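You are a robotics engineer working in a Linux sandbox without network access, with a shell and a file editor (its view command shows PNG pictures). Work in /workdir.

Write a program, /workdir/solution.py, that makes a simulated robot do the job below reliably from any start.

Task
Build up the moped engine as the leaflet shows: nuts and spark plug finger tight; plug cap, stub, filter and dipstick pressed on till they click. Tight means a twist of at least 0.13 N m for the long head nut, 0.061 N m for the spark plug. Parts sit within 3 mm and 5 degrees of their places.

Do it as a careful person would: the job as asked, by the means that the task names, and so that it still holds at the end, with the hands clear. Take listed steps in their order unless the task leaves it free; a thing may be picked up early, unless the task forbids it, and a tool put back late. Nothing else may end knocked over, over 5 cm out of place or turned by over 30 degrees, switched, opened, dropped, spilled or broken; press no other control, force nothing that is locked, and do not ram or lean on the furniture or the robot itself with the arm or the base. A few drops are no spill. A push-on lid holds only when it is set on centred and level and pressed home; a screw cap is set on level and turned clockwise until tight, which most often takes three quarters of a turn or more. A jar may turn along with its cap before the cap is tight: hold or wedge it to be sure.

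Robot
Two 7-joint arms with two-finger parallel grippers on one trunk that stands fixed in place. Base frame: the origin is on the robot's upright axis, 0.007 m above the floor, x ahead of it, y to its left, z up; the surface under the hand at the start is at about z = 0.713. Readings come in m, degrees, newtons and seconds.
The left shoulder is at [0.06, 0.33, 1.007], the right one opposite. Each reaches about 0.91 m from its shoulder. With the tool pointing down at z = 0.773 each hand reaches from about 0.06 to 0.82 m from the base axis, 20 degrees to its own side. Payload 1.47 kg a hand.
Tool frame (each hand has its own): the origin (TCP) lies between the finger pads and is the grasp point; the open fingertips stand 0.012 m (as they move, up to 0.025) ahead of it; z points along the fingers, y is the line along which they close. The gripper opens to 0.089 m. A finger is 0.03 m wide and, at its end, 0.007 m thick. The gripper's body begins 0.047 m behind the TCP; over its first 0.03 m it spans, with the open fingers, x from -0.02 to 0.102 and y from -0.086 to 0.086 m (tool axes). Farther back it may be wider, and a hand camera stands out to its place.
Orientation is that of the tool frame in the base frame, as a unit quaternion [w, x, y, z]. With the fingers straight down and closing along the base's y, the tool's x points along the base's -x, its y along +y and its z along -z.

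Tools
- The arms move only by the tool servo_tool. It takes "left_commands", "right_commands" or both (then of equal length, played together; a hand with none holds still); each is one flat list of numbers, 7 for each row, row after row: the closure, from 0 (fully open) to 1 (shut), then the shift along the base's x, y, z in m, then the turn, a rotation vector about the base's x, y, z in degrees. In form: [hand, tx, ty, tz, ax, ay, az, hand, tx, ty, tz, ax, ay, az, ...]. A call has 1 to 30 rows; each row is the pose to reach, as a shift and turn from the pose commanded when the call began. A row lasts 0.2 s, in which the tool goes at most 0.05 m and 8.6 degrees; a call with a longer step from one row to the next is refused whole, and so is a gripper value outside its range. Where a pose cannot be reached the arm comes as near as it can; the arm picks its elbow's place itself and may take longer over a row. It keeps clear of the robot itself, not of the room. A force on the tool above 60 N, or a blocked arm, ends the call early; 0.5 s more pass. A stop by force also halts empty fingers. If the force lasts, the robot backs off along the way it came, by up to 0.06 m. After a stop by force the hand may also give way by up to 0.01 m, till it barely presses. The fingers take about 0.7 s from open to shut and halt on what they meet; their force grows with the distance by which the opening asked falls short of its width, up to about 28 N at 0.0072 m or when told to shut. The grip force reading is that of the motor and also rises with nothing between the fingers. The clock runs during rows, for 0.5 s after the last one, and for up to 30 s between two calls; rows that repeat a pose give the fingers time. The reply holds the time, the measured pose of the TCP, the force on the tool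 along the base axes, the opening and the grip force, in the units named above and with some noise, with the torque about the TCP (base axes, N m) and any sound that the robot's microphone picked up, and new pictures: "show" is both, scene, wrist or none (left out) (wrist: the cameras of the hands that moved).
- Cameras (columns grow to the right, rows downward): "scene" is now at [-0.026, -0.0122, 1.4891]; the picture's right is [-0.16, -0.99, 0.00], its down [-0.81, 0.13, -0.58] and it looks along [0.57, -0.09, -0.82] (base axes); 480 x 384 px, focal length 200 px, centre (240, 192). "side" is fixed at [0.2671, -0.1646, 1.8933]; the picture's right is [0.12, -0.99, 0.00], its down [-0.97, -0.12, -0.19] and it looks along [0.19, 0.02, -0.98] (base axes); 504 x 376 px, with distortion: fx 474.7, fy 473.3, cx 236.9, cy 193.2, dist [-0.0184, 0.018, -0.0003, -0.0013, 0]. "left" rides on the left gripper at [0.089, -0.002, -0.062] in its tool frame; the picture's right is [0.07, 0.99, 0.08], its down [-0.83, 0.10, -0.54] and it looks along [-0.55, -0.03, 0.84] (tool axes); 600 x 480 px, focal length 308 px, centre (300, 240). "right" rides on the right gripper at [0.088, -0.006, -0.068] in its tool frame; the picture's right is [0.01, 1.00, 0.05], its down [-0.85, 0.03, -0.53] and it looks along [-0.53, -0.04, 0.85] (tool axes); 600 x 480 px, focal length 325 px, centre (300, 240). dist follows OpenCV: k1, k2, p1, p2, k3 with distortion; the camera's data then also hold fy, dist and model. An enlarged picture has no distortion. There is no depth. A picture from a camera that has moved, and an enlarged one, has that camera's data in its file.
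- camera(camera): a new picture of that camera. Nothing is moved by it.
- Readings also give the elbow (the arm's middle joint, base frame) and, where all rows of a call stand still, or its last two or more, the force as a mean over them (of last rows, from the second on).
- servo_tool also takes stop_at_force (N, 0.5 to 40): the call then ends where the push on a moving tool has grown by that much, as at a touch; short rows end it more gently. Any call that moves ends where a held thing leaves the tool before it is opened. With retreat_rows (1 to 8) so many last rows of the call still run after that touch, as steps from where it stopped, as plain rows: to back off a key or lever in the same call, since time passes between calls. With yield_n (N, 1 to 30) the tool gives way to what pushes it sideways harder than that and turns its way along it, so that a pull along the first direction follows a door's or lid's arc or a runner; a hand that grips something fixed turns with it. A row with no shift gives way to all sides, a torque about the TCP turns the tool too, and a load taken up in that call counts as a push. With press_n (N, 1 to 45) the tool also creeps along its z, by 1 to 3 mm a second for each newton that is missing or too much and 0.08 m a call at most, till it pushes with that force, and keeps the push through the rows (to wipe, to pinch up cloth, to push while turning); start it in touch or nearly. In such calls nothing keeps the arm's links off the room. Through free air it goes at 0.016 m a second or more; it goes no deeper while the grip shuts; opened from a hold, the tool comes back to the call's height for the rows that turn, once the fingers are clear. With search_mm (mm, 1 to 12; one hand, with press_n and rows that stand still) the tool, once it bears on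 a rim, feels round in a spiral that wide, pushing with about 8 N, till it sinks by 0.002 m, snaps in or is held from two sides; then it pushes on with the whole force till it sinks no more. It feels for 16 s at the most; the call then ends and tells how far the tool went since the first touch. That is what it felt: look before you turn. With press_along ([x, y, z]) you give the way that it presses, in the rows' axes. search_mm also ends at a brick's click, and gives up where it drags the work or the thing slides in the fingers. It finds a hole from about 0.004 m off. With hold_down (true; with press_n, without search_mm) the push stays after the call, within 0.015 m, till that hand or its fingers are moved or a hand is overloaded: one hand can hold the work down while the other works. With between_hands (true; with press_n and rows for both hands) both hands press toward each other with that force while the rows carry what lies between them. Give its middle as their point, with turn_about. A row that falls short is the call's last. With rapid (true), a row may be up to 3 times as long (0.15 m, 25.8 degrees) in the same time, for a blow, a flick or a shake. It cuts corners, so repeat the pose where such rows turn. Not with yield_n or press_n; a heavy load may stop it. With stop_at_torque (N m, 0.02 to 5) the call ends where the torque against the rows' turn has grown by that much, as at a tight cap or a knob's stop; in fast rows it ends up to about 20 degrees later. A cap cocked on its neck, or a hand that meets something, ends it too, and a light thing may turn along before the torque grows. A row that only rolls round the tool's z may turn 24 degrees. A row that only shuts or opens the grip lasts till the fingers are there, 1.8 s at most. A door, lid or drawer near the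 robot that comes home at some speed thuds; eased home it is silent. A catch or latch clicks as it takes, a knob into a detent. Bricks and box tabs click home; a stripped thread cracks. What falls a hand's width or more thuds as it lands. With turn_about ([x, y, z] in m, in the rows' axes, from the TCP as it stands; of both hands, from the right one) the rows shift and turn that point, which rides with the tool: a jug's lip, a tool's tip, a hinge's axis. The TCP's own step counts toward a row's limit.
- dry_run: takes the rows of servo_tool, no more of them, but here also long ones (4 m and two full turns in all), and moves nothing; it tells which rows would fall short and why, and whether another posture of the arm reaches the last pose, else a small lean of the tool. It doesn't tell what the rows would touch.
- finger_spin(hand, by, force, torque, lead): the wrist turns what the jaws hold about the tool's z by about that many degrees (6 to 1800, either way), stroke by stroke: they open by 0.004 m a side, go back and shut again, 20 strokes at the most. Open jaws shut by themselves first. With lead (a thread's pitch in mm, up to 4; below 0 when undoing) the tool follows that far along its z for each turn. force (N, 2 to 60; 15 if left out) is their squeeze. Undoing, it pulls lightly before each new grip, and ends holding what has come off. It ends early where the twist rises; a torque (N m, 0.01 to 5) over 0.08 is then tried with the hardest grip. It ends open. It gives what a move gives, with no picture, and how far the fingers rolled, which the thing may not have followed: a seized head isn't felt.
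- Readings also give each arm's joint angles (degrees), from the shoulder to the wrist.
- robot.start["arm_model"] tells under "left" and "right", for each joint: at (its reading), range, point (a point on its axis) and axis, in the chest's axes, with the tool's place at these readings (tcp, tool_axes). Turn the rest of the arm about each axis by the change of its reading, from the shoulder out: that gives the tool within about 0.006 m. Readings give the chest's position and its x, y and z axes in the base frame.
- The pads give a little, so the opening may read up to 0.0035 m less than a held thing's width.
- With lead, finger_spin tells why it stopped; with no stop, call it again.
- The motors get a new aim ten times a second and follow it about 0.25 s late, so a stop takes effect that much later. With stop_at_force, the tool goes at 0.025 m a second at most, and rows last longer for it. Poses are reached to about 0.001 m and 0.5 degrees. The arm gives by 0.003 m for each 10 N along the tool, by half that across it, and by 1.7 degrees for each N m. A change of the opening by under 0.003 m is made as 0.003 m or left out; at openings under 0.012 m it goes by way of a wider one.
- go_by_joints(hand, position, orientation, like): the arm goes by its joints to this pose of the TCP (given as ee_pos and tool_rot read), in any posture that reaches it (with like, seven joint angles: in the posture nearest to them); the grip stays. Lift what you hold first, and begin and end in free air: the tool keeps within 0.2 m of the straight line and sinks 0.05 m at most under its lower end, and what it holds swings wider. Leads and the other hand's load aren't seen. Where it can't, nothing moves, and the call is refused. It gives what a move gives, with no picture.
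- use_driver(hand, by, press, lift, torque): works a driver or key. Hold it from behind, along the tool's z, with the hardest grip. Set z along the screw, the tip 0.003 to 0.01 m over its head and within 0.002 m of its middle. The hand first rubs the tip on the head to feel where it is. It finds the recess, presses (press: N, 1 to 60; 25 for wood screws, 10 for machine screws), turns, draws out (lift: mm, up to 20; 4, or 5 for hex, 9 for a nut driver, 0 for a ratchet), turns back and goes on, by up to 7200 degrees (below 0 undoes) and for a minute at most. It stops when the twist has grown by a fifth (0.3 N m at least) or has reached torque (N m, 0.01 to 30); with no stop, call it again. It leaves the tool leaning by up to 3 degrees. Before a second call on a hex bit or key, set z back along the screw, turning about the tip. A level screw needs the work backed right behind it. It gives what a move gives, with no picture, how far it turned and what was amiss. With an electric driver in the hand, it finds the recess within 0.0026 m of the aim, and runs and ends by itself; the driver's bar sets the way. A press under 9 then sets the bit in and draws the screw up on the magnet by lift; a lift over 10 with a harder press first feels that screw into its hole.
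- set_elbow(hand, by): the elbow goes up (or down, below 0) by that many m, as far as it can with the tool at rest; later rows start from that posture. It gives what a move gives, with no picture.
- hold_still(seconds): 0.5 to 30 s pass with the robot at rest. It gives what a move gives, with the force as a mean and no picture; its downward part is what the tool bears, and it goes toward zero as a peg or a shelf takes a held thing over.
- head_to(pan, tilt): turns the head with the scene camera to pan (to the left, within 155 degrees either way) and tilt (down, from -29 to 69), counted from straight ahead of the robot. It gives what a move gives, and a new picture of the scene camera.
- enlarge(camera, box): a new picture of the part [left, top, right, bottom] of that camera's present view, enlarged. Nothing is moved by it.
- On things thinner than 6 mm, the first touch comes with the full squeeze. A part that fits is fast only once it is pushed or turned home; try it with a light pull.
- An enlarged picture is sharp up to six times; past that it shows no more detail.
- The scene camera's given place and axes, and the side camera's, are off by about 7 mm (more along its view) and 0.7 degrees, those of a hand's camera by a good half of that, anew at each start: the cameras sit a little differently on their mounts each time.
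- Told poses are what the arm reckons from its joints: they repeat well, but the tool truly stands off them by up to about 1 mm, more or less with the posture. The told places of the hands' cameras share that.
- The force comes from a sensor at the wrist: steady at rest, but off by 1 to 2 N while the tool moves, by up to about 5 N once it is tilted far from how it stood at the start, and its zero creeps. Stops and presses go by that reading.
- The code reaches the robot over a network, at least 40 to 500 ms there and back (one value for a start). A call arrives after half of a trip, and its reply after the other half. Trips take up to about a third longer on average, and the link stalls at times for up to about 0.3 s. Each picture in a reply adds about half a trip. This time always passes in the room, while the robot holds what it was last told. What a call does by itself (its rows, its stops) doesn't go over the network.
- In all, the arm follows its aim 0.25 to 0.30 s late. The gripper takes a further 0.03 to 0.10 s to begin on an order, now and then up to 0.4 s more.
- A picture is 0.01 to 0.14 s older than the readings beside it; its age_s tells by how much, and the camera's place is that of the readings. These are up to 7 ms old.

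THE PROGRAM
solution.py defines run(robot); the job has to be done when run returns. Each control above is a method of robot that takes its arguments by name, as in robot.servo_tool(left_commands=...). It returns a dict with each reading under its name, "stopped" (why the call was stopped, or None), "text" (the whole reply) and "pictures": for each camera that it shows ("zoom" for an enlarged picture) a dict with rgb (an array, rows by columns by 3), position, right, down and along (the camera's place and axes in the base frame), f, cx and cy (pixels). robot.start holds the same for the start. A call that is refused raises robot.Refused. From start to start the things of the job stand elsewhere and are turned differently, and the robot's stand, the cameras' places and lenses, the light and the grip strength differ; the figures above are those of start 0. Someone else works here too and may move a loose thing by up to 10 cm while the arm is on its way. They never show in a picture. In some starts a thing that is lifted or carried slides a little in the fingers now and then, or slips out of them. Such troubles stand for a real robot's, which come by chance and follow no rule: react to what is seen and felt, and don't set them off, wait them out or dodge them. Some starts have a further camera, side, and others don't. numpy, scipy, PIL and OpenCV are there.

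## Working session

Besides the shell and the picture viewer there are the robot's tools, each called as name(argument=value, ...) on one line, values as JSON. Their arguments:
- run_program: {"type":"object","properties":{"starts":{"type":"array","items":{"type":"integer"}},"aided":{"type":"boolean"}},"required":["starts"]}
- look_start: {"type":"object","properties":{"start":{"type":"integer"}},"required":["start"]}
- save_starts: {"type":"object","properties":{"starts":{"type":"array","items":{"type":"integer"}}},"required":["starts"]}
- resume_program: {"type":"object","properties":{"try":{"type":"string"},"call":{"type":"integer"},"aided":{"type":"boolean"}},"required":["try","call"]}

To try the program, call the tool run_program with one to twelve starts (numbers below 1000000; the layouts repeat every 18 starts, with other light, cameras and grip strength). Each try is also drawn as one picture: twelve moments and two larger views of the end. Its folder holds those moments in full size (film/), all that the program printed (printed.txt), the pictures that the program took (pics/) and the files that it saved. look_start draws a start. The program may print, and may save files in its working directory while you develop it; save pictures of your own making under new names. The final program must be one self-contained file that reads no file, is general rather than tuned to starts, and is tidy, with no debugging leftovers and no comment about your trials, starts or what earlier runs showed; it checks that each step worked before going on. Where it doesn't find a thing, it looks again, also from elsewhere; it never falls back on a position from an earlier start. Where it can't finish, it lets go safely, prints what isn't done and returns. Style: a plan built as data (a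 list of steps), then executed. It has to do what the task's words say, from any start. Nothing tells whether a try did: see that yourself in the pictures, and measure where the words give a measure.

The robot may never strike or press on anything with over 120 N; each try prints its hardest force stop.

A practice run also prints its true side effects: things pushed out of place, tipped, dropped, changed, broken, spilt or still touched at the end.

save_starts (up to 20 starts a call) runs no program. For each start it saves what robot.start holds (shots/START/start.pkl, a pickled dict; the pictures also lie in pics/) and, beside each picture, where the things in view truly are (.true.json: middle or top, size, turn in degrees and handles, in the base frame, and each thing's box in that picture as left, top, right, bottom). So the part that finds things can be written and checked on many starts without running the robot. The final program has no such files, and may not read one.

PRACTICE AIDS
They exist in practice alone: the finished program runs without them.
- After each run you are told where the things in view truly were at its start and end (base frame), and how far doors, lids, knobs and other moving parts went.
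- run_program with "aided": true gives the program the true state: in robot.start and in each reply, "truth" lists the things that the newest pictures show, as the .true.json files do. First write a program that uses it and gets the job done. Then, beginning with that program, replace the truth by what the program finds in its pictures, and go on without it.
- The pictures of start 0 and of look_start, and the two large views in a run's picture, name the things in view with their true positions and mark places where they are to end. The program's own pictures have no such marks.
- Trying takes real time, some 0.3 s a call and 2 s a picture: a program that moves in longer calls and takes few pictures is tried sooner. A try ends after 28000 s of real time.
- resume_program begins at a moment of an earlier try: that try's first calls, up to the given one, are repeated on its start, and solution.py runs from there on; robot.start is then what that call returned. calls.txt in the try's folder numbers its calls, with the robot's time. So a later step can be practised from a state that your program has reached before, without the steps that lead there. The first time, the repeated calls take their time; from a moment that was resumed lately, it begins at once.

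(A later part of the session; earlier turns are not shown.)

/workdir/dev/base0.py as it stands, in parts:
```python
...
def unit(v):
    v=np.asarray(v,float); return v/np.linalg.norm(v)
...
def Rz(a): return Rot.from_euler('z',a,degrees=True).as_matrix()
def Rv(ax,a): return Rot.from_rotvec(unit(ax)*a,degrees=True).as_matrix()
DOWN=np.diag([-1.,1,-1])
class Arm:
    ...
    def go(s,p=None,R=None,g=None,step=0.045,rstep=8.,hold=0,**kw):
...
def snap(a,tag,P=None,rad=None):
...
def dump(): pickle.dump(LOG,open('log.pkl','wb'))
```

```bash
cd /workdir; d=$(ls -d runs/* | tail -1); ls $d; cat $d/printed.txt | cut -c1-600
```

```text
calls.txt
film
film.png
log.pkl
pics
printed.txt
solution.py
left err [0.5 0.4 0. ] [-0.    0.11 -0.  ] [50.3, -11.0, -45.4, 106.3, -7.9, 81.6, -173.4]
right err [ 0.4 -0.2 -0.4] [-0.    0.11 -0.11] [58.2, 8.4, -34.2, 98.2, 4.9, 75.0, -157.0]
right err [ 0.4 -0.2 -0.4] [-0.    0.   -0.11] [58.2, 8.3, -34.2, 98.2, 4.9, 75.0, -156.9]
taken dict_keys(['stopped', 'text', 'taken', 'truth', 'pictures']) {'position': array([ 0.4364, -0.1019,  1.0817]), 'right': array([-0.0672,  0.9977, -0.0083]), 'down': array([0.8323, 0.0607, 0.551 ]), 'along': array([ 0.5503,  0.0301, -0.8344]), 'f': 305.4, 'cx': 300.0, 'cy': 240.0, 'age_s': 0.03}
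right err [-0.3 -0.4 -0.3] [ 0.   -0.    0.08] [59.5, 8.3, -35.6, 98.3, 5.0, 75.0, -102.2]
right err [0.5 0.1 0. ] [0.09 0.07 0.05] [65.3, 9.4, -42.2, 97.9, 6.6, 75.4, -48.3]
right err [0.2 0.5 0.2] [ 0.21  0.14 -0.07] [71.3, 10.3, -49.0, 97.9, 8.2, 75.5, 5.7]
right err [ 0.4  0.1 -0.1] [0.15 0.07 0.23] [74.2, 10.8, -52.3, 98.1, 8.9, 75.3, 59.9]
right err [0.  0.  0.3] [0.08 0.08 0.22] [83.1, 13.9, -63.4, 97.9, 12.9, 76.2, 112.0]
right err [-0.2  0.4 -0.5] [ 0.09 -0.04  0.13] [94.0, -28.7, -48.2, 125.0, -39.6, 65.3, 60.9]
right err [ 0.1  0.4 -0.1] [ 0.04  0.15 -0.21] [110.9, -39.8, -83.7, 105.3, -22.8, 71.2, 31.7]
right err [  1.5 -24.9  -7.9] [  5.23   0.09 -14.46] [175.4, -54.9, -88.5, 55.9, -65.3, 124.1, -20.8]
right err [  0.8 -25.8  -7.9] [ -0.13   4.91 -14.5 ] [141.9, -67.5, -65.6, 100.4, -77.9, 106.9, -98.6]
right err [  5.2 -61.9  -1.3] [ -4.37   1.03 -13.79] [175.1, -59.8, -87.4, 66.9, -63.0, 107.9, -100.3]
2.00 times; it has an f, cx and cy of its own dict_keys(['stopped', 'text', '2.00 times; it has an f, cx and cy of its own', 'truth', 'pictures']) {'position': array([0.454 , 0.0433, 1.0722]), 'right': array([ 0.1683,  0.9822, -0.0834]), 'down': array([ 0.8372, -0.0977,  0.5382]), 'along': array([ 0.5204, -0.1604, -0.8387]), 'f': 610.8, 'cx': 300.0, 'cy': 240.0, 'age_s': 0.047}
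right err [ -23.8 -125.6   -1.5] [-3.34  3.15 45.26] [175.2, -57.2, -91.3, 67.0, -59.3, 105.6, -100.4]
right err [ -93.3 -132.4   -1.4] [ -1.35   4.71 104.3 ] [175.4, -57.2, -91.4, 66.6, -59.2, 105.6, -99.6]
right err [ -93.5 -133.    -1.4] [  4.3    2.33 104.19] [161.1, -51.8, -96.4, 72.1, -47.8, 98.0, -30.7]
right err [ -93.6 -132.6   -2.2] [  3.27  -3.46 104.44] [129.6, -34.7, -86.8, 102.7, -32.1, 78.5, 34.4]
right err [ -93.4 -133.1   -1.2] [  0.57   4.99 104.27] [143.0, -56.7, -77.8, 93.2, -54.3, 102.5, -81.7]
right err [ -93.  -132.7   -1.7] [  0.45   4.94 104.05] [165.1, -53.6, -85.0, 84.7, -51.9, 101.0, -70.0]
right err [ -92.8 -132.9   -1.4] [  0.53   5.11 104.16] [139.7, -56.9, -73.3, 104.6, -51.9, 99.5, -72.9]
right err [ -93.  -132.6   -1.3] [  0.53   5.11 104.16] [120.8, -63.1, -64.9, 114.1, -53.5, 103.5, -80.0]
right err [ -93.4 -133.3   -1.8] [  0.57   4.99 104.16] [100.1, -73.0, -60.8, 117.2, -60.4, 110.7, -98.2]
right err [ -93.  -132.5   -1.8] [  0.53   5.11 104.27] [114.4, -67.8, -67.8, 105.2, -61.8, 108.2, -96.8]
right err [ -93.  -132.8   -1.8] [  0.53   5.11 104.16] [120.2, -66.2, -74.7, 90.0, -66.2, 108.3, -107.9]
right err [-120.7 -175.8   -0.9] [  0.45   4.94 104.16] [176.6, -66.1, -94.8, 30.9, -74.7, 112.1, -115.6]
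right err [-121.  -175.7   -1.2] [  0.42   4.65 104.28] [147.3, -63.5, -83.6, 70.6, -66.8, 108.1, -102.0]
right err [-121.2 -175.9   -1.8] [ -4.15  -2.22 104.03] [147.1, -75.1, -45.2, 135.4, -49.4, 109.5, -149.6]
right err [-121.3 -175.5   -1.3] [ -4.15  -2.22 104.03] [132.1, -91.4, -33.2, 148.2, -42.1, 119.6, -152.9]
right err [-121.1 -175.7   -1.1] [ -4.15  -2.22 104.03] [121.1, -106.5, -21.0, 150.8, -33.3, 135.0, -160.5]
right err [-125.6 -101.3    3.6] [ -4.15  -2.22 104.19] [109.8, -115.9, -14.6, 147.1, -32.1, 148.0, -175.3]
right err [-125.5 -100.4    3.4] [ -4.36  -1.91 104.27] [125.8, -113.9, -20.7, 142.8, -43.7, 148.7, -167.8]
right err [-157.6  -77.4    5.3] [ -4.36  -1.91 104.27] [126.4, -115.8, -20.0, 138.2, -50.8, 153.8, -175.4]
right err [-182.4 -115.9    5.5] [ -4.36  -1.91 104.27] [161.8, -112.6, -28.2, 121.3, -87.0, 154.7, -175.5]
right err [-182.4 -116.5    5.2] [ -4.51  -2.02 104.27] [148.3, -109.1, -30.8, 130.4, -67.4, 147.9, -166.4]
right err [-182.4 -115.8    5.7] [ -4.52  -2.02 104.18] [173.1, -85.6, -53.9, 100.3, -82.2, 125.9, -168.3]
right err [-172.1  -86.5    3.3] [ -4.49  -1.89 104.19] [115.3, -109.0, -9.7, 132.8, -31.4, 156.2, -174.4]
left err [-0.2 -0.1 -0.2] [0.11 0.   0.  ] [103.8, -32.0, -103.0, 112.7, -35.1, 64.1, -164.3]
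STOP stopped in row 7 (left hand): the arm was blocked (forearm on something outside); the commanded pose is now the measured one
left err [0.3 0.3 0.3] [0.24 0.41 0.  ] [43.9, 43.3, -63.3, 74.3, 37.7, 84.5, -105.8]
left err [-0.4  1.1 -0.4] [0.32 0.32 0.  ] [118.1, 30.1, -108.9, 120.3, 29.5, 73.1, -93.0]
63.369495153427124
```

```bash
cd /workdir; cat > dev/kin0.py <<'E'
def rodr(axis,rad):
    x,y,z=axis; K=np.array([[0,-z,y],[z,0,-x],[-y,x,0]])
    return np.eye(3)+np.sin(rad)*K+(1-np.cos(rad))*K@K
class Kin:
    def __init__(s,start,name):
        m=start['arm_model'][name]; o=np.array(start['chest position'])
        s.at=np.array(m['at']); s.lo,s.hi=np.array(m['range']).T
        s.pt=np.array(m['point'])+o; s.ax=np.array([unit(a) for a in m['axis']]); s.tcp=np.array(m['tcp'])+o; s.R0=np.array(m['tool_axes']).T
    def fk(s,q):
        R=np.eye(3); t=np.zeros(3); P=[]; A=[]
        for p,a,d in zip(s.pt,s.ax,np.radians(q-s.at)):
            P.append(R@p+t); A.append(R@a); Q=rodr(a,d); t=t+R@(p-Q@p); R=R@Q
        return R@s.tcp+t,R@s.R0,np.array(P),np.array(A)
    def swivel(s,q):
        P=s.fk(q)[2]; n=unit(P[5]-P[1]); left=unit(np.cross([0,0,1],n)); up=np.cross(n,left); e=P[3]-P[1]
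        return np.degrees(np.arctan2(e@left,e@up))
    def ik(s,p,R,q,sw):
        q=np.array(q,float)
        for it in range(100):
            p0,R0,P,A=s.fk(q); s0=s.swivel(q)
            e=np.r_[p-p0,0.3*Rot.from_matrix(R@R0.T).as_rotvec(),0.1*np.radians(sw-s0)]
            if np.linalg.norm(e)<1e-4: return q
            J=np.vstack([np.cross(A,p0-P).T,0.3*A.T,[0.1*(s.swivel(q+0.01*v)-s0)/0.01 for v in np.eye(7)]])
            d=np.degrees(J.T@np.linalg.solve(J@J.T+1e-5*np.eye(7),e)); q+=d*min(1,15/abs(d).max()); q[6]=(q[6]+180)%360-180
            q=np.clip(q,s.lo,s.hi)
        return q
E
cat dev/base0.py dev/kin0.py > solution.py; cat >> solution.py <<'E'
import time
def run(robot):
    A={n:Arm(robot,n) for n in('left','right')}; K={n:Kin(robot.start,n) for n in A}
    def show(n,r,t=''):
        q=np.array(r[n+'_joint angles']); print(t,n,r['time_s'],q,'sw %.1f'%K[n].swivel(q),r[n+'_elbow'],'fkerr',np.round((K[n].fk(q)[0]-r[n+'_ee_pos'])*1000,1),r[n+'_ee_pos'])
    def jump(n,p,R,sw,full=False):
        a=A[n]; p=np.array(p); az=np.degrees(np.arctan2(p[1]-K[n].pt[0][1],p[0]-0.06))*K[n].ax[0][2]
        q=K[n].ik(p,R,[az,10,0,100,0,80,0],sw); x,y,z,w=Rot.from_matrix(R).as_quat()
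        print('want',np.round(q,1)); t=time.time()
        try: r=robot.go_by_joints(hand=n,position=list(map(float,p)),orientation=[float(v) for v in (w,x,y,z)],like=[float(v) for v in q])
        except robot.Refused as e: print('REF',e); return
        print('real',time.time()-t)
        if full: print(r['text'])
        a.p=p; a.R=R; a.r=r; show(n,r,'jump')
    jump('left',[0.3,0.33,1.15],Rz(90)@DOWN,-10,True)
    jump('right',[0.5,-0.1,1.05],Rz(180)@DOWN,0)
    R=A['right']
    for k in range(3):
        show('right',R.go([0.5,-0.1,0.95])); show('right',R.go([0.5,-0.1,1.05]))
    for k in range(2):
        show('right',R.go([0.5,-0.1,0.95],step=0.005)); show('right',R.go([0.5,-0.1,1.05],step=0.005))
    for k in range(3):
        show('right',R.go([0.35,-0.5,1.0])); show('right',R.go([0.6,-0.1,1.05]))
    r=robot.set_elbow(hand='right',by=0.1); show('right',r,'setelbow'); print(r['text'])
    jump('right',[0.35,-0.3,1.0],Rz(180)@DOWN,20)
    for k in range(3):
        show('right',R.go([0.35,-0.3,0.85])); show('right',R.go([0.35,-0.3,1.0]))
    print(robot.dry_run(right_commands=[0,0.3,0,0,0,0,0, 0,0.6,0,0,0,0,0])['text'])
    print(robot.dry_run(right_commands=[0,0,0.3,0,0,0,0, 0,0,0.6,0.1,0,0,0]))
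    print(robot.dry_run(right_commands=[0,0,0.1,0,0,0,0])['text'])
    jump('right',[0.3,0.3,1.15],Rz(180)@DOWN,0)
    r=R.go([0.85,-0.4,1.05]); print(r['text'])
    L=A['left']
    jump('left',[0.4,0.25,1.0],Rz(180)@DOWN,-15)
    for k in range(3):
        show('left',L.go([0.4,0.25,0.87])); show('left',L.go([0.4,0.25,1.0]))
E
```

```text
(no output)
```

run_program(starts=[5])

```text
start 5: the program ran to its end; ended at 94 s after 38 calls; force stops 0; side effects: none; picture: runs/006_start5/film.png
truly, at the start (base frame, m): base gasket middle [0.325, 0.4, 0.734], turned -88.0 degrees; finned cylinder barrel middle [0.525, 0.297, 0.749], turned 117.0 degrees; copper head gasket middle [0.353, 0.303, 0.734], turned -76.0 degrees; cylinder head middle [0.55, 0.458, 0.733], turned -18.0 degrees; thick washer middle [0.38, -0.114, 0.734], turned 121.0 degrees; thick washer middle [0.379, -0.157, 0.734], turned -90.0 degrees; thick washer middle [0.378, -0.201, 0.734], turned -82.0 degrees; thick washer middle [0.377, -0.244, 0.734], turned 70.0 degrees; long head nut middle [0.329, 0.162, 0.724], turned -172.0 degrees; long head nut middle [0.318, -0.007, 0.724], turned -134.0 degrees; long head nut middle [0.43, -0.276, 0.724], turned 137.0 degrees; long head nut middle [0.313, -0.203, 0.724], turned 50.0 degrees; spark plug middle [0.366, 0.062, 0.725], turned -144.0 degrees; spark plug cap middle [0.464, -0.314, 0.727], turned -8.0 degrees; intake stub middle [0.559, -0.33, 0.731], turned -89.0 degrees; air filter middle [0.6, 0.04, 0.739], turned 58.0 degrees
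truly, at the end (base frame, m): base gasket middle [0.325, 0.4, 0.734], turned -88.0 degrees; finned cylinder barrel middle [0.525, 0.297, 0.749], turned 117.0 degrees; copper head gasket middle [0.353, 0.303, 0.734], turned -76.0 degrees; cylinder head middle [0.55, 0.458, 0.733], turned -18.0 degrees; thick washer middle [0.379, -0.157, 0.734], turned -90.0 degrees; thick washer middle [0.378, -0.201, 0.734], turned -82.0 degrees; thick washer middle [0.377, -0.244, 0.734], turned 70.0 degrees; long head nut middle [0.329, 0.162, 0.724], turned -172.0 degrees; long head nut middle [0.318, -0.007, 0.724], turned -134.0 degrees; long head nut middle [0.43, -0.276, 0.724], turned 137.0 degrees; long head nut middle [0.313, -0.203, 0.724], turned 50.0 degrees; spark plug middle [0.366, 0.062, 0.725], turned -144.0 degrees; spark plug cap middle [0.464, -0.314, 0.727], turned -8.0 degrees; intake stub middle [0.559, -0.33, 0.731], turned -89.0 degrees; air filter middle [0.6, 0.04, 0.739], turned 58.0 degrees; oil dipstick middle [0.349, -0.311, 0.727], turned 104.0 degrees
, 103.0, -0.3]
time_s: 81.5
left_ee_pos: [0.2997, 0.3298, 1.1501]
left_tool_rot: [-0.001, 0.708, -0.706, 0.001]
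left_wrist_force: [0.0, 0.2, 0.4]
left_torque: [-0.04, 0.01, 0.0]
left_finger_gap: 0.0887
left_grasp_force: 0.0
left_joint angles: [-10.1, -42.8, 5.4, 122.0, 3.7, 100.6, -95.3]
left_elbow: [-0.097, 0.297, 1.2571]
right_ee_pos: [0.7211, -0.3744, 1.0378]
right_tool_rot: [0.0, 1.0, -0.001, 0.0]
right_wrist_force: [-0.3, -0.1, 0.4]
right_torque: [0.0, -0.03, 0.0]
right_finger_gap: 0.0887
right_grasp_force: 0.0
right_joint angles: [-8.0, 55.0, 19.4, 23.0, -16.2, 103.0, -0.3]
right_elbow: [0.328, -0.35, 1.1339]
right hand out of reach, approached as far as the arm can: row 9 (row 9: the arm is stretched; short by 0.004 m and 0.0 degrees)
right joints allow a turn about the tool's z of: [180.0, -180.0]
chest position: [-0.0002, 0.0, 1.0069]
chest axes: [[1.0, 0.0, 0.0002], [0.0, 1.0, 0.0], [-0.0002, 0.0, 1.0]]
head pan, tilt: [9.2, 58.2]
want [-16.1 -27.5  24.9 135.   11.9  70.7   2.3]
real 1.4183008670806885
jump left 84.5 [-17.5 -27.7  26.2 135.   12.4  70.8   1.6] sw -15.8 [-0.0231, 0.279, 1.2881] fkerr [ 0.  -0.3 -0.5] [0.3998, 0.25, 0.9997]
left err [0.  0.2 0.2] [ 0.11  0.23 -0.34] [-17.3, -16.9, 30.7, 149.2, 11.8, 46.3, 3.8]
 left 86.1 [-17.3 -16.9  30.7 149.2  11.8  46.3   3.8] sw -9.2 [0.0279, 0.2919, 1.3] fkerr [ 0.2 -0.   0. ] [0.4, 0.2502, 0.8702]
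left err [0.  0.2 0.7] [-0.   -0.23  0.23] [-15.8, -27.7, 24.6, 135.1, 11.8, 70.5, 2.5]
 left 87.7 [-15.8 -27.7  24.6 135.1  11.8  70.5   2.5] sw -14.9 [-0.024, 0.2829, 1.2893] fkerr [0.3 0.1 0.4] [0.4, 0.2502, 1.0007]
left err [0.1 0.3 0.3] [0.11 0.11 0.11] [-15.6, -16.8, 29.0, 149.4, 11.2, 46.0, 4.7]
 left 89.3 [-15.6 -16.8  29.  149.4  11.2  46.    4.7] sw -8.7 [0.0282, 0.2951, 1.301] fkerr [ 0.  -0.1  0. ] [0.4001, 0.2503, 0.8703]
left err [-0.4  0.   0.6] [-0.   -0.34  0.23] [-16.1, -27.9, 24.9, 135.3, 12.1, 70.4, 2.4]
 left 90.8 [-16.1 -27.9  24.9 135.3  12.1  70.4   2.4] sw -15.2 [-0.0251, 0.2821, 1.2879] fkerr [ 0.2 -0.2 -0.1] [0.3996, 0.25, 1.0006]
left err [-0.3 -0.1  0.1] [0.11 0.11 0.11] [-15.9, -16.9, 29.4, 149.4, 11.4, 46.0, 4.6]
 left 92.4 [-15.9 -16.9  29.4 149.4  11.4  46.    4.6] sw -8.9 [0.027, 0.2941, 1.301] fkerr [ 0.4 -0.3  0.4] [0.3997, 0.2499, 0.8701]
left err [-0.6 -0.2 -0.1] [-0.   -0.34  0.23] [-16.3, -27.9, 25.1, 135.4, 12.2, 70.4, 2.3]
 left 93.9 [-16.3 -27.9  25.1 135.4  12.2  70.4   2.3] sw -15.3 [-0.0249, 0.282, 1.288] fkerr [-0.   0.  -0.4] [0.3994, 0.2498, 0.9999]
```

```bash
cd /workdir; d=$(ls -d runs/* | tail -1); grep -v '^left_\|^right_\|^chest\|^head\| err ' $d/printed.txt | cut -c1-700
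```

```text
want [-10.7 -42.8   5.7 121.9   3.9 100.7 -95.8]
real 2.6441123485565186
time_s: 5.9
jump left 5.9 [-10.1 -42.7   5.4 121.9   3.8 100.6 -95.5] sw -9.4 [-0.0968, 0.297, 1.2578] fkerr [ 0.1 -0.4 -0.2] [0.3002, 0.3298, 1.1504]
want [27.6  3.3 -0.  99.4  0.  77.3 27.6]
real 1.9966435432434082
jump right 10.3 [25.2  3.4  2.3 99.3  0.1 77.4 27.7] sw -0.2 [0.1221, -0.2982, 1.296] fkerr [-0.  -0.  -0.2] [0.5003, -0.1005, 1.0499]
 right 11.9 [ 2.490e+01  6.000e+00  2.600e+00  1.125e+02 -1.000e-01  6.150e+01
  2.770e+01] sw -0.3 [0.134, -0.2931, 1.2931] fkerr [ 0.7 -0.2  0.4] [0.5, -0.1006, 0.9503]
 right 13.4 [24.6  3.3  3.  99.4  0.  77.3 27.7] sw -0.2 [0.1221, -0.2992, 1.2961] fkerr [0.1 0.  0.1] [0.4999, -0.1002, 1.0498]
 right 15.0 [ 24.4   6.1   3.3 112.6  -0.2  61.4  27.8] sw -0.4 [0.1339, -0.2931, 1.2929] fkerr [0.2 0.5 0. ] [0.4996, -0.1001, 0.9493]
 right 16.5 [24.1  3.4  3.5 99.4  0.  77.3 27.7] sw -0.3 [0.1221, -0.2991, 1.2958] fkerr [-0.2  0.  -0.2] [0.5003, -0.1002, 1.0493]
 right 18.1 [ 23.8   6.1   3.8 112.4  -0.2  61.6  27.8] sw -0.4 [0.135, -0.2932, 1.2929] fkerr [ 0.5 -0.3 -0.3] [0.5, -0.0999, 0.9508]
 right 19.6 [23.5  3.3  4.1 99.5  0.  77.3 27.7] sw -0.3 [0.122, -0.299, 1.2961] fkerr [-0.  -0.  -0.4] [0.4997, -0.1004, 1.0496]
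 right 24.8 [ 23.3   6.1   4.3 112.6  -0.3  61.5  27.9] sw -0.5 [0.1351, -0.2929, 1.2929] fkerr [ 0.3 -0.6 -0.5] [0.4997, -0.1002, 0.9497]
 right 29.9 [23.   3.3  4.6 99.4 -0.1 77.3 27.7] sw -0.3 [0.1219, -0.2989, 1.296] fkerr [ 0.1 -0.1  0.1] [0.5001, -0.1005, 1.0499]
 right 35.0 [ 22.8   6.1   4.8 112.6  -0.4  61.4  27.9] sw -0.6 [0.135, -0.294, 1.2931] fkerr [ 0.7 -0.2 -0.4] [0.4998, -0.1006, 0.9498]
 right 40.2 [22.6  3.3  5.1 99.4 -0.1 77.3 27.8] sw -0.4 [0.1221, -0.2989, 1.2961] fkerr [-0.2  0.3  0. ] [0.5001, -0.1002, 1.05]
 right 43.9 [  5.6 -32.  -29.6 136.8 -15.9  72.5 -15.1] sw -20.7 [-0.0532, -0.3669, 1.2801] fkerr [ 0.2  0.1 -0.1] [0.3504, -0.4988, 1.0]
 right 47.9 [25.5 22.8 -3.4 73.4  1.4 83.9 22.2] sw 1.5 [0.2071, -0.263, 1.257] fkerr [-0.2  0.6 -0.7] [0.5999, -0.1012, 1.0508]
 right 51.8 [  4.7 -31.7 -29.  136.8 -15.6  72.2 -15.6] sw -20.1 [-0.0529, -0.3649, 1.2799] fkerr [0.3 0.1 0.1] [0.3506, -0.5001, 0.9999]
 right 55.1 [24.9 23.2 -2.5 73.   1.1 84.  22.5] sw 1.1 [0.209, -0.2629, 1.256] fkerr [-0.1  0.1 -0.3] [0.6006, -0.0994, 1.049]
 right 58.2 [  4.9 -31.9 -29.3 136.8 -15.6  72.3 -15.7] sw -20.5 [-0.0528, -0.366, 1.28] fkerr [-0.2  0.1  0.4] [0.3506, -0.5003, 0.9999]
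 right 61.5 [25.1 23.1 -2.7 73.1  1.1 84.  22.5] sw 1.2 [0.209, -0.263, 1.2561] fkerr [-0.3  0.1 -0.2] [0.6003, -0.0994, 1.0492]
setelbow right 62.8 [25.1 23.1 -2.7 73.1  1.2 83.9 22.5] sw 1.2 [0.209, -0.263, 1.2561] fkerr [-0.2  0.6 -0.8] [0.6005, -0.0993, 1.0499]
time_s: 62.8
right hand out of reach, approached as far as the arm can: row 1
want [-20.7 -40.1  21.  143.6  13.8  75.   -8. ]
real 1.2210404872894287
jump right 65.3 [-20.3 -39.9  20.8 143.6  13.5  74.9  -7.5] sw 19.7 [-0.0751, -0.2599, 1.263] fkerr [-0.1  0.2 -0.3] [0.3501, -0.3, 0.9996]
 right 67.8 [-18.8 -26.9  26.7 161.1  16.6  44.6  -6.6] sw 12.7 [-0.0178, -0.2792, 1.2899] fkerr [-0.1 -0.1 -0.1] [0.3506, -0.3004, 0.8505]
 right 69.6 [-19.3 -39.8  20.1 143.7  13.   74.7  -7.1] sw 19.1 [-0.075, -0.2631, 1.2639] fkerr [ 0.2  0.2 -0.2] [0.3497, -0.2998, 0.9996]
 right 71.4 [-19.3 -27.   27.3 161.1  17.   44.8  -6.8] sw 13.0 [-0.019, -0.277, 1.2891] fkerr [-0.   0.  -0.6] [0.3497, -0.3002, 0.8506]
 right 73.1 [-19.8 -39.9  20.3 143.7  13.2  74.7  -7.5] sw 19.3 [-0.075, -0.262, 1.2631] fkerr [0.4 0.2 0.2] [0.3498, -0.3008, 0.9994]
 right 74.8 [-19.6 -27.   27.6 161.   17.2  44.8  -7. ] sw 13.2 [-0.018, -0.2758, 1.289] fkerr [-0.  0. -0.] [0.3504, -0.3001, 0.8504]
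 right 76.6 [-20.2 -40.1  20.7 143.6  13.4  75.   -7.6] sw 19.8 [-0.0759, -0.26, 1.2631] fkerr [-0.1 -0.  -0.2] [0.3496, -0.3, 1.0005]
right hand would fall short: row 2 (row 2: the arm is stretched; short by 0.212 m and 0.0 degrees; no clear posture reaches the last pose from here)
{'stopped': None, 'text': 'right hand would fall short: row 2 (row 2: the arm is stretched; short by 0.062 m and 0.0 degrees; no clear posture reaches the last pose from here; it does with the tool turned by [30.0, 0.0, 0.0] degrees about the base axes)', 'right hand would fall short': 'row 2 (row 2: the arm is stretched; short by 0.062 m and 0.0 degrees; no clear posture reaches the last pose from here; it does with the tool turned by [30.0, 0.0, 0.0] degrees about the base axes)', 'pictures': {}}
every row is in reach
want [ 67.1  38.  -23.3  35.7  24.2 103.5  65.1]
REF it found no way there; nothing moved
time_s: 81.5
right hand out of reach, approached as far as the arm can: row 9 (row 9: the arm is stretched; short by 0.004 m and 0.0 degrees)
right joints allow a turn about the tool's z of: [180.0, -180.0]
want [-16.1 -27.5  24.9 135.   11.9  70.7   2.3]
real 1.4183008670806885
jump left 84.5 [-17.5 -27.7  26.2 135.   12.4  70.8   1.6] sw -15.8 [-0.0231, 0.279, 1.2881] fkerr [ 0.  -0.3 -0.5] [0.3998, 0.25, 0.9997]
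 left 86.1 [-17.3 -16.9  30.7 149.2  11.8  46.3   3.8] sw -9.2 [0.0279, 0.2919, 1.3] fkerr [ 0.2 -0.   0. ] [0.4, 0.2502, 0.8702]
 left 87.7 [-15.8 -27.7  24.6 135.1  11.8  70.5   2.5] sw -14.9 [-0.024, 0.2829, 1.2893] fkerr [0.3 0.1 0.4] [0.4, 0.2502, 1.0007]
 left 89.3 [-15.6 -16.8  29.  149.4  11.2  46.    4.7] sw -8.7 [0.0282, 0.2951, 1.301] fkerr [ 0.  -0.1  0. ] [0.4001, 0.2503, 0.8703]
 left 90.8 [-16.1 -27.9  24.9 135.3  12.1  70.4   2.4] sw -15.2 [-0.0251, 0.2821, 1.2879] fkerr [ 0.2 -0.2 -0.1] [0.3996, 0.25, 1.0006]
 left 92.4 [-15.9 -16.9  29.4 149.4  11.4  46.    4.6] sw -8.9 [0.027, 0.2941, 1.301] fkerr [ 0.4 -0.3  0.4] [0.3997, 0.2499, 0.8701]
 left 93.9 [-16.3 -27.9  25.1 135.4  12.2  70.4   2.3] sw -15.3 [-0.0249, 0.282, 1.288] fkerr [-0.   0.  -0.4] [0.3994, 0.2498, 0.9999]
```

```bash
cd /workdir; cat >> dev/kin0.py <<'E'
def jump(a,p,R,sw=None):
    n=a.name; robot=a.robot; K=Kin(robot.start,n)
    if sw is None: sw=-15 if n=='left' else 0
    p=np.array(p); az=np.degrees(np.arctan2(p[1]-K.pt[0][1],p[0]-0.06))*K.ax[0][2]
    q=K.ik(p,R,[az,10,0,100,0,80,0],sw); x,y,z,w=Rot.from_matrix(R).as_quat()
    try: r=robot.go_by_joints(hand=n,position=list(map(float,p)),orientation=[float(v) for v in (w,x,y,z)],like=[float(v) for v in q])
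    except robot.Refused as e: print('REF',e,p); return None
    if r['stopped']: print('STOP',r['stopped'])
    a.p=p; a.R=R; a.r=r; return r
def jlook(a,target,R,dist): return jump(a,np.array(target)-R@a.cR[:,2]*dist-R@a.cp,R)
E
cat dev/base0.py dev/kin0.py > solution.py; cat >> solution.py <<'E'
import time
def run(robot):
    t0=time.time()
    L=Arm(robot,'left'); R=Arm(robot,'right')
    T={}
    for t in robot.start['truth']: T.setdefault(t['name'],[]).append(np.array(t['centre']))
    z0=0.719
    jump(L,[0.22,0.33,1.15],Rz(180)@DOWN)
    for k in range(6):
        if jump(R,[0.52,-0.1,1.03],Rz(-60*k)@DOWN): snap(R,'cal')
    for p,ax,an,yaw in [([0.45,-0.1,1.05],[0,1,0],-20,-180),([0.55,-0.2,1.03],[1,0,0],20,-180),([0.55,-0.05,1.08],[1,0,0],-20,-90),([0.55,-0.1,1.05],[0,1,0],-20,0)]:
        if jump(R,p,Rv(ax,an)@Rz(yaw)@DOWN): snap(R,'cal')
    E=np.array([0.6,0.09,z0+0.12])
    for i,yaw in enumerate((0,-60,-120,-200,-270)):
        if jlook(R,E,Rz(yaw)@DOWN,0.26): snap(R,'eng%d'%i,E,0.10); snap(R,'case%d'%i,E+[0,-0.09,-0.05],0.09)
    for yaw in (-140,-20):
      for n in ('finned cylinder barrel','base gasket','copper head gasket','spark plug','dip','spark plug cap','long head nut','intake stub','air filter'):
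        P=T[n][0] if n!='dip' else np.array([0.52,-0.275,0.73])
        if jlook(R,P,Rz(yaw)@DOWN,0.37 if P[1]>-0.1 else 0.25): snap(R,n,P,0.065 if 'barrel' in n else 0.045 if 'gasket' in n else 0.035)
    jump(R,[0.3,-0.35,1.15],Rz(180)@DOWN)
    for yaw in (0,120):
        for n in ('cylinder head','thick washer'):
            P=T[n][0]
            if jlook(L,P,Rz(yaw)@DOWN,0.25): snap(L,n,P,0.05 if 'head' in n else 0.02)
    dump(); print(time.time()-t0)
E
```

```text
(no output)
```

run_program(starts=[4], aided=true)

```text
start 4: the program ran to its end; ended at 99 s after 71 calls; force stops 0; side effects: none; picture: runs/007_start4/film.png
truly, at the start (base frame, m): base gasket middle [0.452, -0.048, 0.735], turned 82.0 degrees; finned cylinder barrel middle [0.459, 0.064, 0.75], turned -119.0 degrees; copper head gasket middle [0.451, -0.157, 0.735], turned -81.0 degrees; cylinder head middle [0.648, 0.426, 0.734], turned -110.0 degrees; thick washer middle [0.445, 0.317, 0.736], turned 94.0 degrees; thick washer middle [0.436, 0.275, 0.736], turned 98.0 degrees; thick washer middle [0.427, 0.233, 0.736], turned -94.0 degrees; thick washer middle [0.419, 0.189, 0.736], turned 63.0 degrees; long head nut middle [0.728, -0.097, 0.725], turned -142.0 degrees; long head nut middle [0.525, -0.163, 0.725], turned -88.0 degrees; long head nut middle [0.667, -0.348, 0.725], turned 21.0 degrees; long head nut middle [0.745, -0.185, 0.725], turned -55.0 degrees; spark plug middle [0.461, -0.326, 0.727], turned 135.0 degrees; spark plug cap middle [0.586, -0.323, 0.729], turned -174.0 degrees; intake stub middle [0.666, -0.138, 0.733], turned 70.0 degrees; air filter middle [0.705, 0.111, 0.741], turned -93.0 degrees
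truly, at the end (base frame, m): base gasket middle [0.452, -0.048, 0.735], turned 82.0 degrees; finned cylinder barrel middle [0.459, 0.064, 0.75], turned -119.0 degrees; copper head gasket middle [0.451, -0.157, 0.735], turned -81.0 degrees; cylinder head middle [0.648, 0.426, 0.734], turned -110.0 degrees; thick washer middle [0.445, 0.317, 0.736], turned 94.0 degrees; thick washer middle [0.436, 0.275, 0.736], turned 98.0 degrees; thick washer middle [0.427, 0.233, 0.736], turned -94.0 degrees; thick washer middle [0.419, 0.189, 0.736], turned 63.0 degrees; long head nut middle [0.728, -0.097, 0.725], turned -142.0 degrees; long head nut middle [0.525, -0.163, 0.725], turned -88.0 degrees; long head nut middle [0.667, -0.348, 0.725], turned 21.0 degrees; long head nut middle [0.745, -0.185, 0.725], turned -55.0 degrees; spark plug middle [0.461, -0.326, 0.727], turned 135.0 degrees; spark plug cap middle [0.586, -0.323, 0.729], turned -174.0 degrees; intake stub middle [0.666, -0.138, 0.733], turned 70.0 degrees; air filter middle [0.705, 0.111, 0.741], turned -93.0 degrees
taken dict_keys(['stopped', 'text', 'taken', 'truth', 'pictures']) {'position': array([ 0.4362, -0.1017,  1.0824]), 'right': array([-0.0693,  0.9976, -0.0096]), 'down': array([0.8321, 0.0631, 0.5511]), 'along': array([ 0.5503,  0.0303, -0.8344]), 'f': 305.4, 'cx': 300.0, 'cy': 240.0, 'age_s': 0.039}
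2.04 times; it has an f, cx and cy of its own dict_keys(['stopped', 'text', '2.04 times; it has an f, cx and cy of its own', 'truth', 'pictures']) {'position': array([0.4569, 0.0827, 1.0561]), 'right': array([-0.0668,  0.9977, -0.0112]), 'down': array([0.8336, 0.062 , 0.5488]), 'along': array([ 0.5483,  0.0273, -0.8358]), 'f': 623.8, 'cx': 300.1, 'cy': 240.0, 'age_s': 0.031}
REF it found no way there; nothing moved [0.56483622 0.13821673 1.00362964]
REF it found no way there; nothing moved [0.62417503 0.14456109 1.00362964]
REF it found no way there; nothing moved [0.65793014 0.07566668 1.00362964]
REF it found no way there; nothing moved [0.54462781 0.14861254 1.00633653]
REF it found no way there; nothing moved [ 0.81362781 -0.01238746  0.98133653]
REF it found no way there; nothing moved [0.79062781 0.19561254 0.99733653]
REF it found no way there; nothing moved [0.58890949 0.14284959 0.99733653]
62.74097681045532
```

```bash
cd /workdir; d=$(ls -d runs/* | tail -1); cp $d/log.pkl tmp/geo4.pkl; cat > dev/sheet.py <<'E'
import numpy as np, cv2
def sheet(ims,cols,path='/workdir/tmp/a.png',size=None,labels=None):
    if size: ims=[cv2.resize(i,size,interpolation=cv2.INTER_AREA if size[0]<i.shape[1] else cv2.INTER_CUBIC) for i in ims]
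    h=max(i.shape[0] for i in ims); w=max(i.shape[1] for i in ims); rows=-(-len(ims)//cols)
    W=np.zeros((rows*h,cols*w,3),np.uint8)
    for k,i in enumerate(ims):
        if i.ndim==2: i=np.dstack([i]*3)
        i=np.ascontiguousarray(i).copy()
        if labels: cv2.putText(i,str(labels[k]),(4,16),0,0.5,(255,255,0),1,cv2.LINE_AA)
        W[k//cols*h:k//cols*h+i.shape[0],k%cols*w:k%cols*w+i.shape[1]]=i
    cv2.imwrite(path,W[...,::-1])
E
python3 -c "
import sys,pickle; sys.path.insert(0,'dev')
from sheet import *
L=pickle.load(open('tmp/geo4.pkl','rb'))
print([(i,c['tag']) for i,c in enumerate(L)])
S=[i for i,c in enumerate(L) if c['tag'] in('eng0','eng1','eng3','eng4','case0','case3')]
sheet([L[i]['rgb'] for i in S],3,labels=S)
S=[i for i,c in enumerate(L) if c['tag'][:3] not in('eng','cas','cal')]
sheet([L[i]['rgb'] for i in S],5,'tmp/b.png',(360,288),labels=S)
"
```

```text
[(0, 'cal'), (1, 'cal'), (2, 'cal'), (3, 'cal'), (4, 'cal'), (5, 'cal'), (6, 'cal'), (7, 'cal'), (8, 'cal'), (9, 'cal'), (10, 'eng0'), (11, 'case0'), (12, 'eng4'), (13, 'case4'), (14, 'base gasket'), (15, 'copper head gasket'), (16, 'spark plug'), (17, 'dip'), (18, 'spark plug cap'), (19, 'intake stub'), (20, 'finned cylinder barrel'), (21, 'base gasket'), (22, 'copper head gasket'), (23, 'spark plug'), (24, 'dip'), (25, 'spark plug cap'), (26, 'long head nut'), (27, 'intake stub'), (28, 'cylinder head'), (29, 'thick washer'), (30, 'cylinder head'), (31, 'thick washer')]
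```

View /workdir/tmp/a.png

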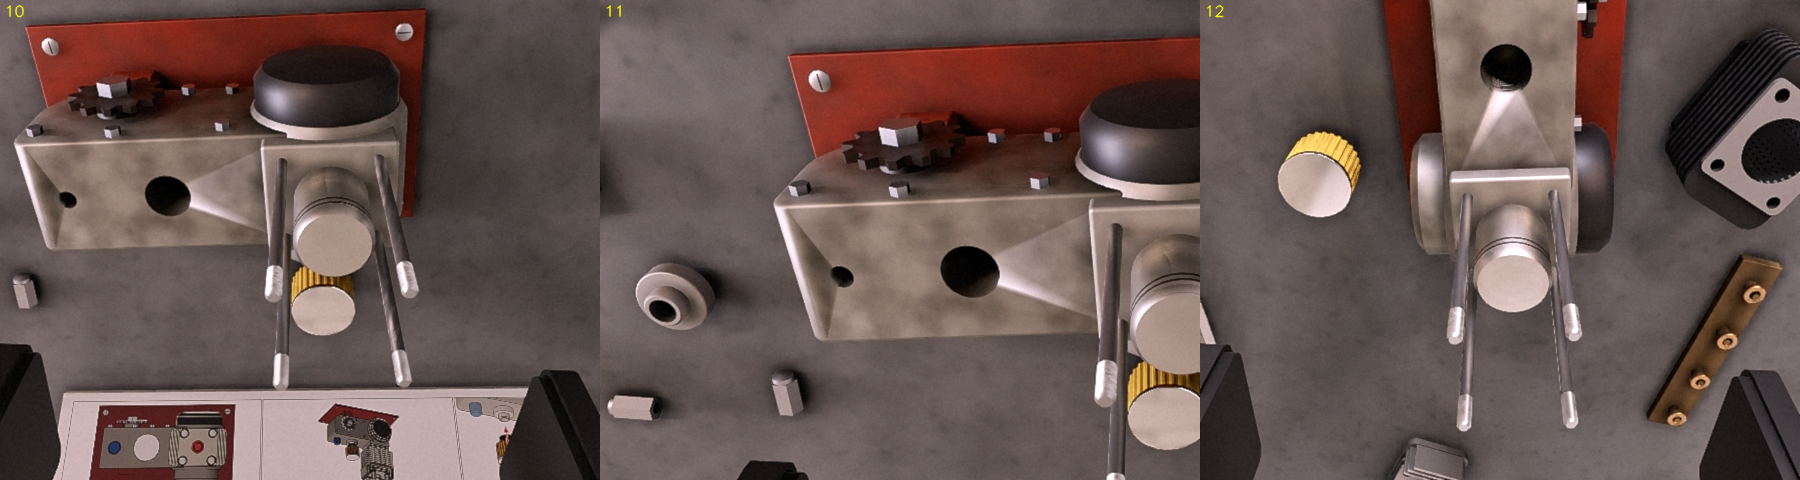

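View /workdir/tmp/b.png

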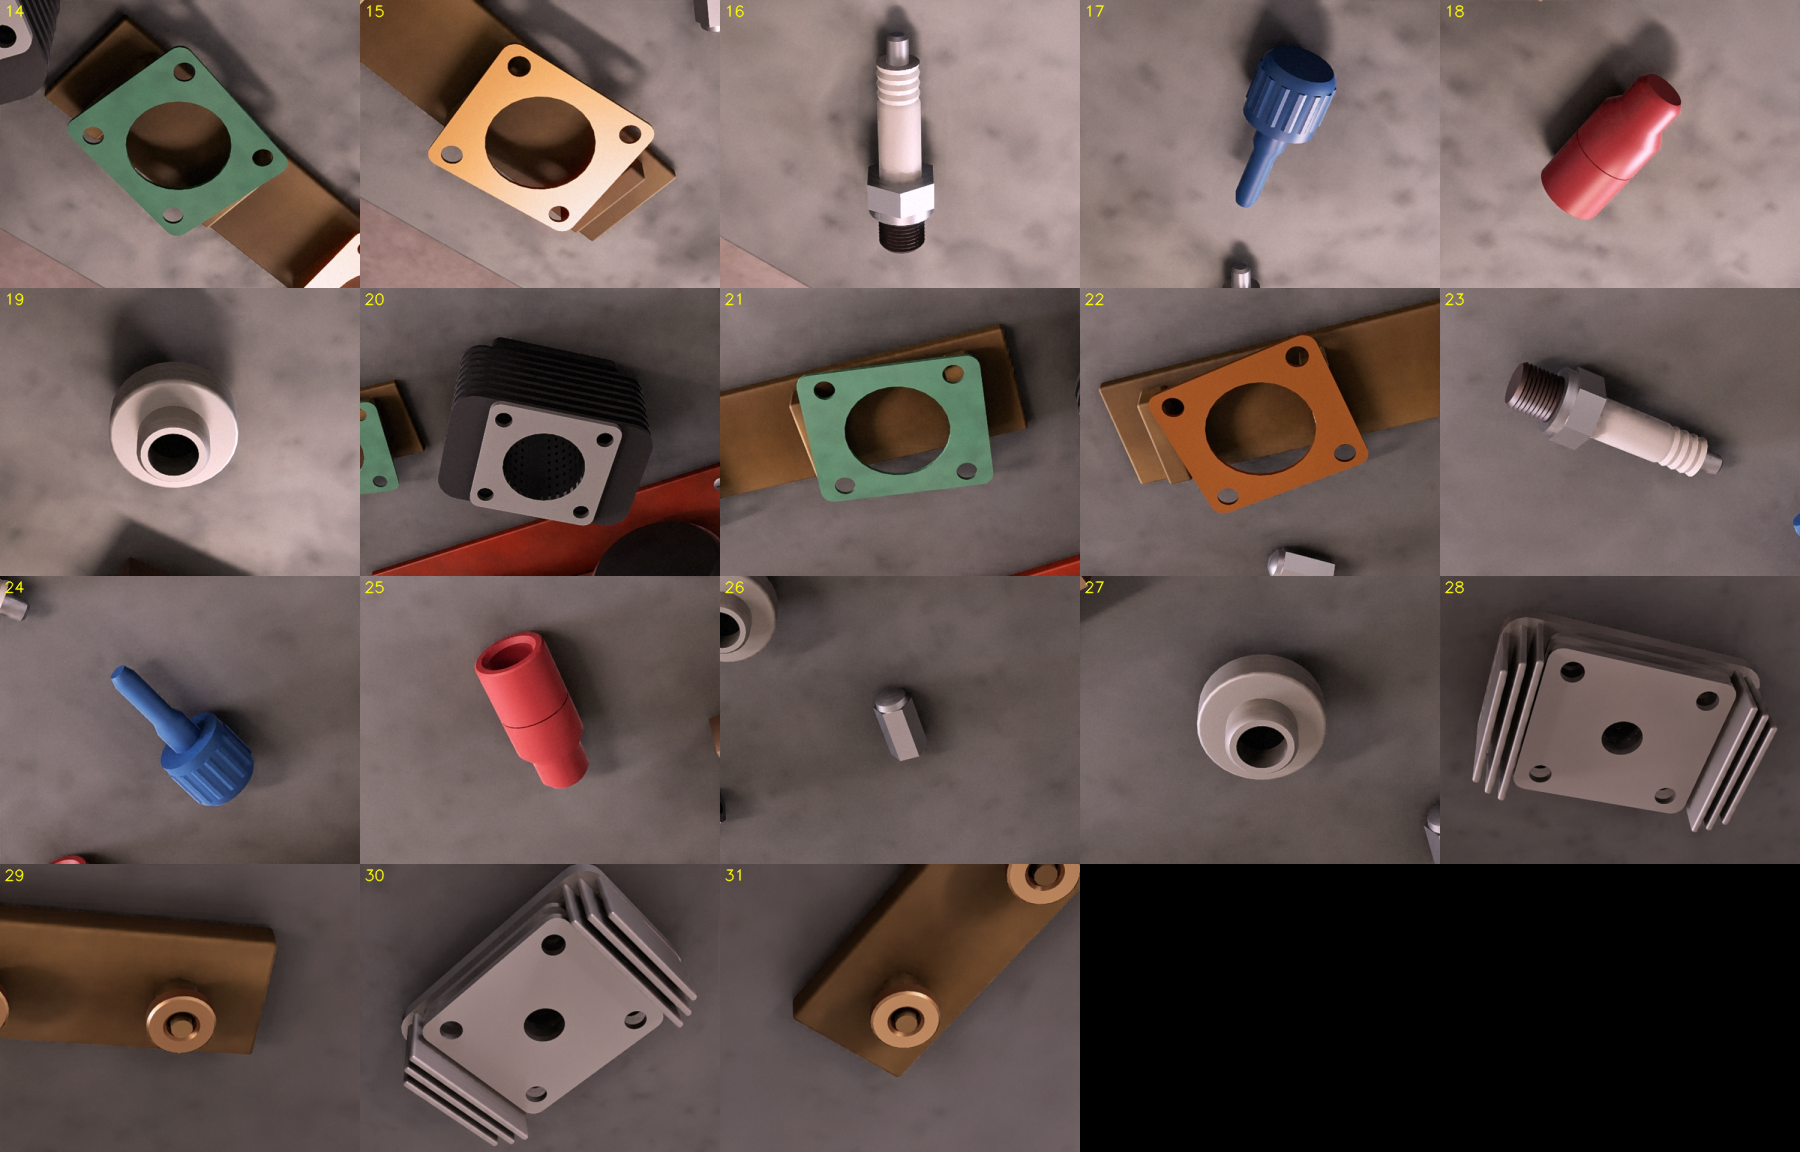

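```bash
cd /workdir; cat > dev/cal0.py <<'E'
import sys,pickle,time; sys.path.insert(0,'/workdir/dev')
from base0 import *; from sheet import sheet
from scipy.optimize import least_squares
def camR(c):
    M=np.array([c['right'],c['down'],c['along']]).T; u,s,vt=np.linalg.svd(M); return u@vt
def tracks(V):
    sift=cv2.SIFT_create(2500,contrastThreshold=0.015,enable_precise_upscale=True); F=[]
    for c in V:
        g=cv2.cvtColor(c['rgb'],cv2.COLOR_RGB2GRAY)
        k,d=sift.detectAndCompute(g,None); uv=np.array([x.pt for x in k])+0.5
        ray=np.c_[(uv-[c['cx'],c['cy']])/c['f'],np.ones(len(uv))]; F.append((uv,d,ray))
    par={}
    def find(a):
        while par.setdefault(a,a)!=a: a=par[a]
        return a
    bf=cv2.BFMatcher()
    for i in range(len(V)):
        for j in range(i):
            m=[a for a,b in bf.knnMatch(F[i][1],F[j][1],k=2) if a.distance<0.8*b.distance]
            if not m: continue
            a=np.array([x.queryIdx for x in m]); b=np.array([x.trainIdx for x in m])
            ra=F[i][2][a]@camR(V[i]).T; rb=F[j][2][b]@camR(V[j]).T; n=np.cross(ra,rb); n/=np.linalg.norm(n,axis=1)[:,None]
            ok=(abs(n@(V[i]['position']-V[j]['position']))<0.015)&(np.linalg.norm(F[i][0][a]-F[j][0][b],axis=1)>3)
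            for x,y in zip(a[ok],b[ok]): par[find((i,x))]=find((j,y))
    G={}
    for a in list(par): G.setdefault(find(a),[]).append(a)
    obs=[]
    for t,g in enumerate(g for g in G.values() if len({v for v,k in g})==len(g)):
        for v,k in g: obs.append((t,v,*F[v][2][k][:2]))
    return np.array(obs)
def resid(x,V,obs,pts=False):
    t=obs[:,0].astype(int); v=obs[:,1].astype(int); n=t.max()+1
    R0=np.array([camR(c) for c in V]); C=np.array([c['position'] for c in V])+R0@x[:3]; R=R0@Rot.from_rotvec(x[3:6]).as_matrix()
    if len(x)>7:
        e=x[7:].reshape(-1,6); C=C+e[:,:3]; R=R@Rot.from_rotvec(e[:,3:]).as_matrix()
    m=obs[:,2:]/(1+x[6])
    d=np.einsum('nij,nj->ni',R[v],np.c_[m,np.ones(len(m))]); d/=np.linalg.norm(d,axis=1)[:,None]
    M=np.eye(3)-d[:,:,None]*d[:,None]; A=np.zeros((n,3,3))+1e-9*np.eye(3); b=np.zeros((n,3)); np.add.at(A,t,M); np.add.at(b,t,np.einsum('nij,nj->ni',M,C[v]))
    X=np.linalg.solve(A,b[...,None])[...,0]
    q=np.einsum('nji,nj->ni',R[v],X[t]-C[v]); r=(q[:,:2]/q[:,2:]-m)*330
    return (r,X) if pts else r
def calib(V,ff=1e-5,free=0,verbose=True):
    obs=tracks(V); x=np.zeros(7+(6*len(V) if free else 0)); sg=np.r_[[.004]*3,[.007]*3,ff,([free*1e-3]*3+[free*2e-3]*3)*(len(V) if free else 0)]
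    for sc,cut in((2,3),(0.5,1.2),(0.4,1)):
        s=least_squares(lambda x:np.r_[resid(x,V,obs).ravel(),0.3*x/sg],x,loss='soft_l1' if sc<1 else 'cauchy',f_scale=sc,x_scale=sg); x=s.x
        e=np.linalg.norm(resid(x,V,obs),axis=1); obs=obs[~np.isin(obs[:,0],obs[e>cut,0])]
    r=resid(x,V,obs); sd=np.sqrt(np.diag(np.linalg.inv(s.jac.T@s.jac)))*r.std()*1.5
    if verbose: print(len(obs),'rms %.3f'%r.std(),'t',np.round(x[:3]*1e3,2),'r',np.round(np.degrees(x[3:6]),3),'f %.4f'%x[6],'sd',np.round(sd[:3]*1e3,2),np.round(np.degrees(sd[3:6]),3),round(sd[6],4))
    if free and verbose: print(np.round(x[7:].reshape(-1,6)*[1e3,1e3,1e3,57,57,57],2))
    return x
if __name__=='__main__':
    L=pickle.load(open('tmp/geo4.pkl','rb')); V=L[:10]
    t=time.time(); calib(V); print(time.time()-t); calib(V,0.01); calib(V[:6]); calib([V[i] for i in(0,2,4,6,8)]); calib([V[i] for i in(1,3,5,7,9)]); calib(V,0.01,0.3)
    sheet([c['rgb'] for c in V[:8]],4,size=(400,320))
E
python3 dev/cal0.py
```

```text
2248 rms 0.245 t [ -1.09   2.49 -20.89] r [0.287 0.265 0.434] f -0.0000 sd [0.05 0.09 0.12] [0.01  0.01  0.012] 0.0
2.105250597000122
2250 rms 0.244 t [ -1.09   2.47 -20.77] r [0.285 0.263 0.438] f -0.0003 sd [0.05 0.09 0.22] [0.01  0.01  0.012] 0.0005
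1000 rms 0.249 t [-1.04 -8.28 -4.89] r [0.276 0.297 0.4  ] f -0.0000 sd [1.09 7.82 7.45] [0.024 0.355 0.54 ] 0.0
763 rms 0.231 t [ -0.2    1.17 -18.88] r [0.219 0.12  0.49 ] f -0.0000 sd [0.08 0.11 0.25] [0.016 0.02  0.021] 0.0
757 rms 0.241 t [ -0.95   2.77 -20.99] r [0.271 0.25  0.406] f 0.0000 sd [0.1  0.15 0.17] [0.021 0.021 0.024] 0.0
2145 rms 0.259 t [ -0.97   0.85 -18.23] r [0.257 0.228 0.408] f 0.0070 sd [0.24 0.52 1.23] [0.032 0.052 0.069] 0.0011
[[-0.    5.24  0.5  -0.01 -0.66 -0.1 ]
 [ 0.15  0.11 -0.32 -0.01  0.03  0.05]
 [ 0.01  0.01 -0.57 -0.03  0.02 -0.  ]
 [ 0.12  0.32  0.22 -0.    0.05 -0.01]
 [-0.1  -0.5   1.15 -0.01 -0.07  0.01]
 [ 0.19 -0.03 -0.73 -0.11  0.02  0.02]
 [-0.36  0.1   0.29  0.11  0.01 -0.02]
 [-0.03  0.09 -0.22 -0.02 -0.05  0.05]
 [ 0.08 -0.26 -2.28  0.06 -0.04  0.  ]
 [-0.12 -1.38  3.25  0.44  0.2  -0.02]]
```

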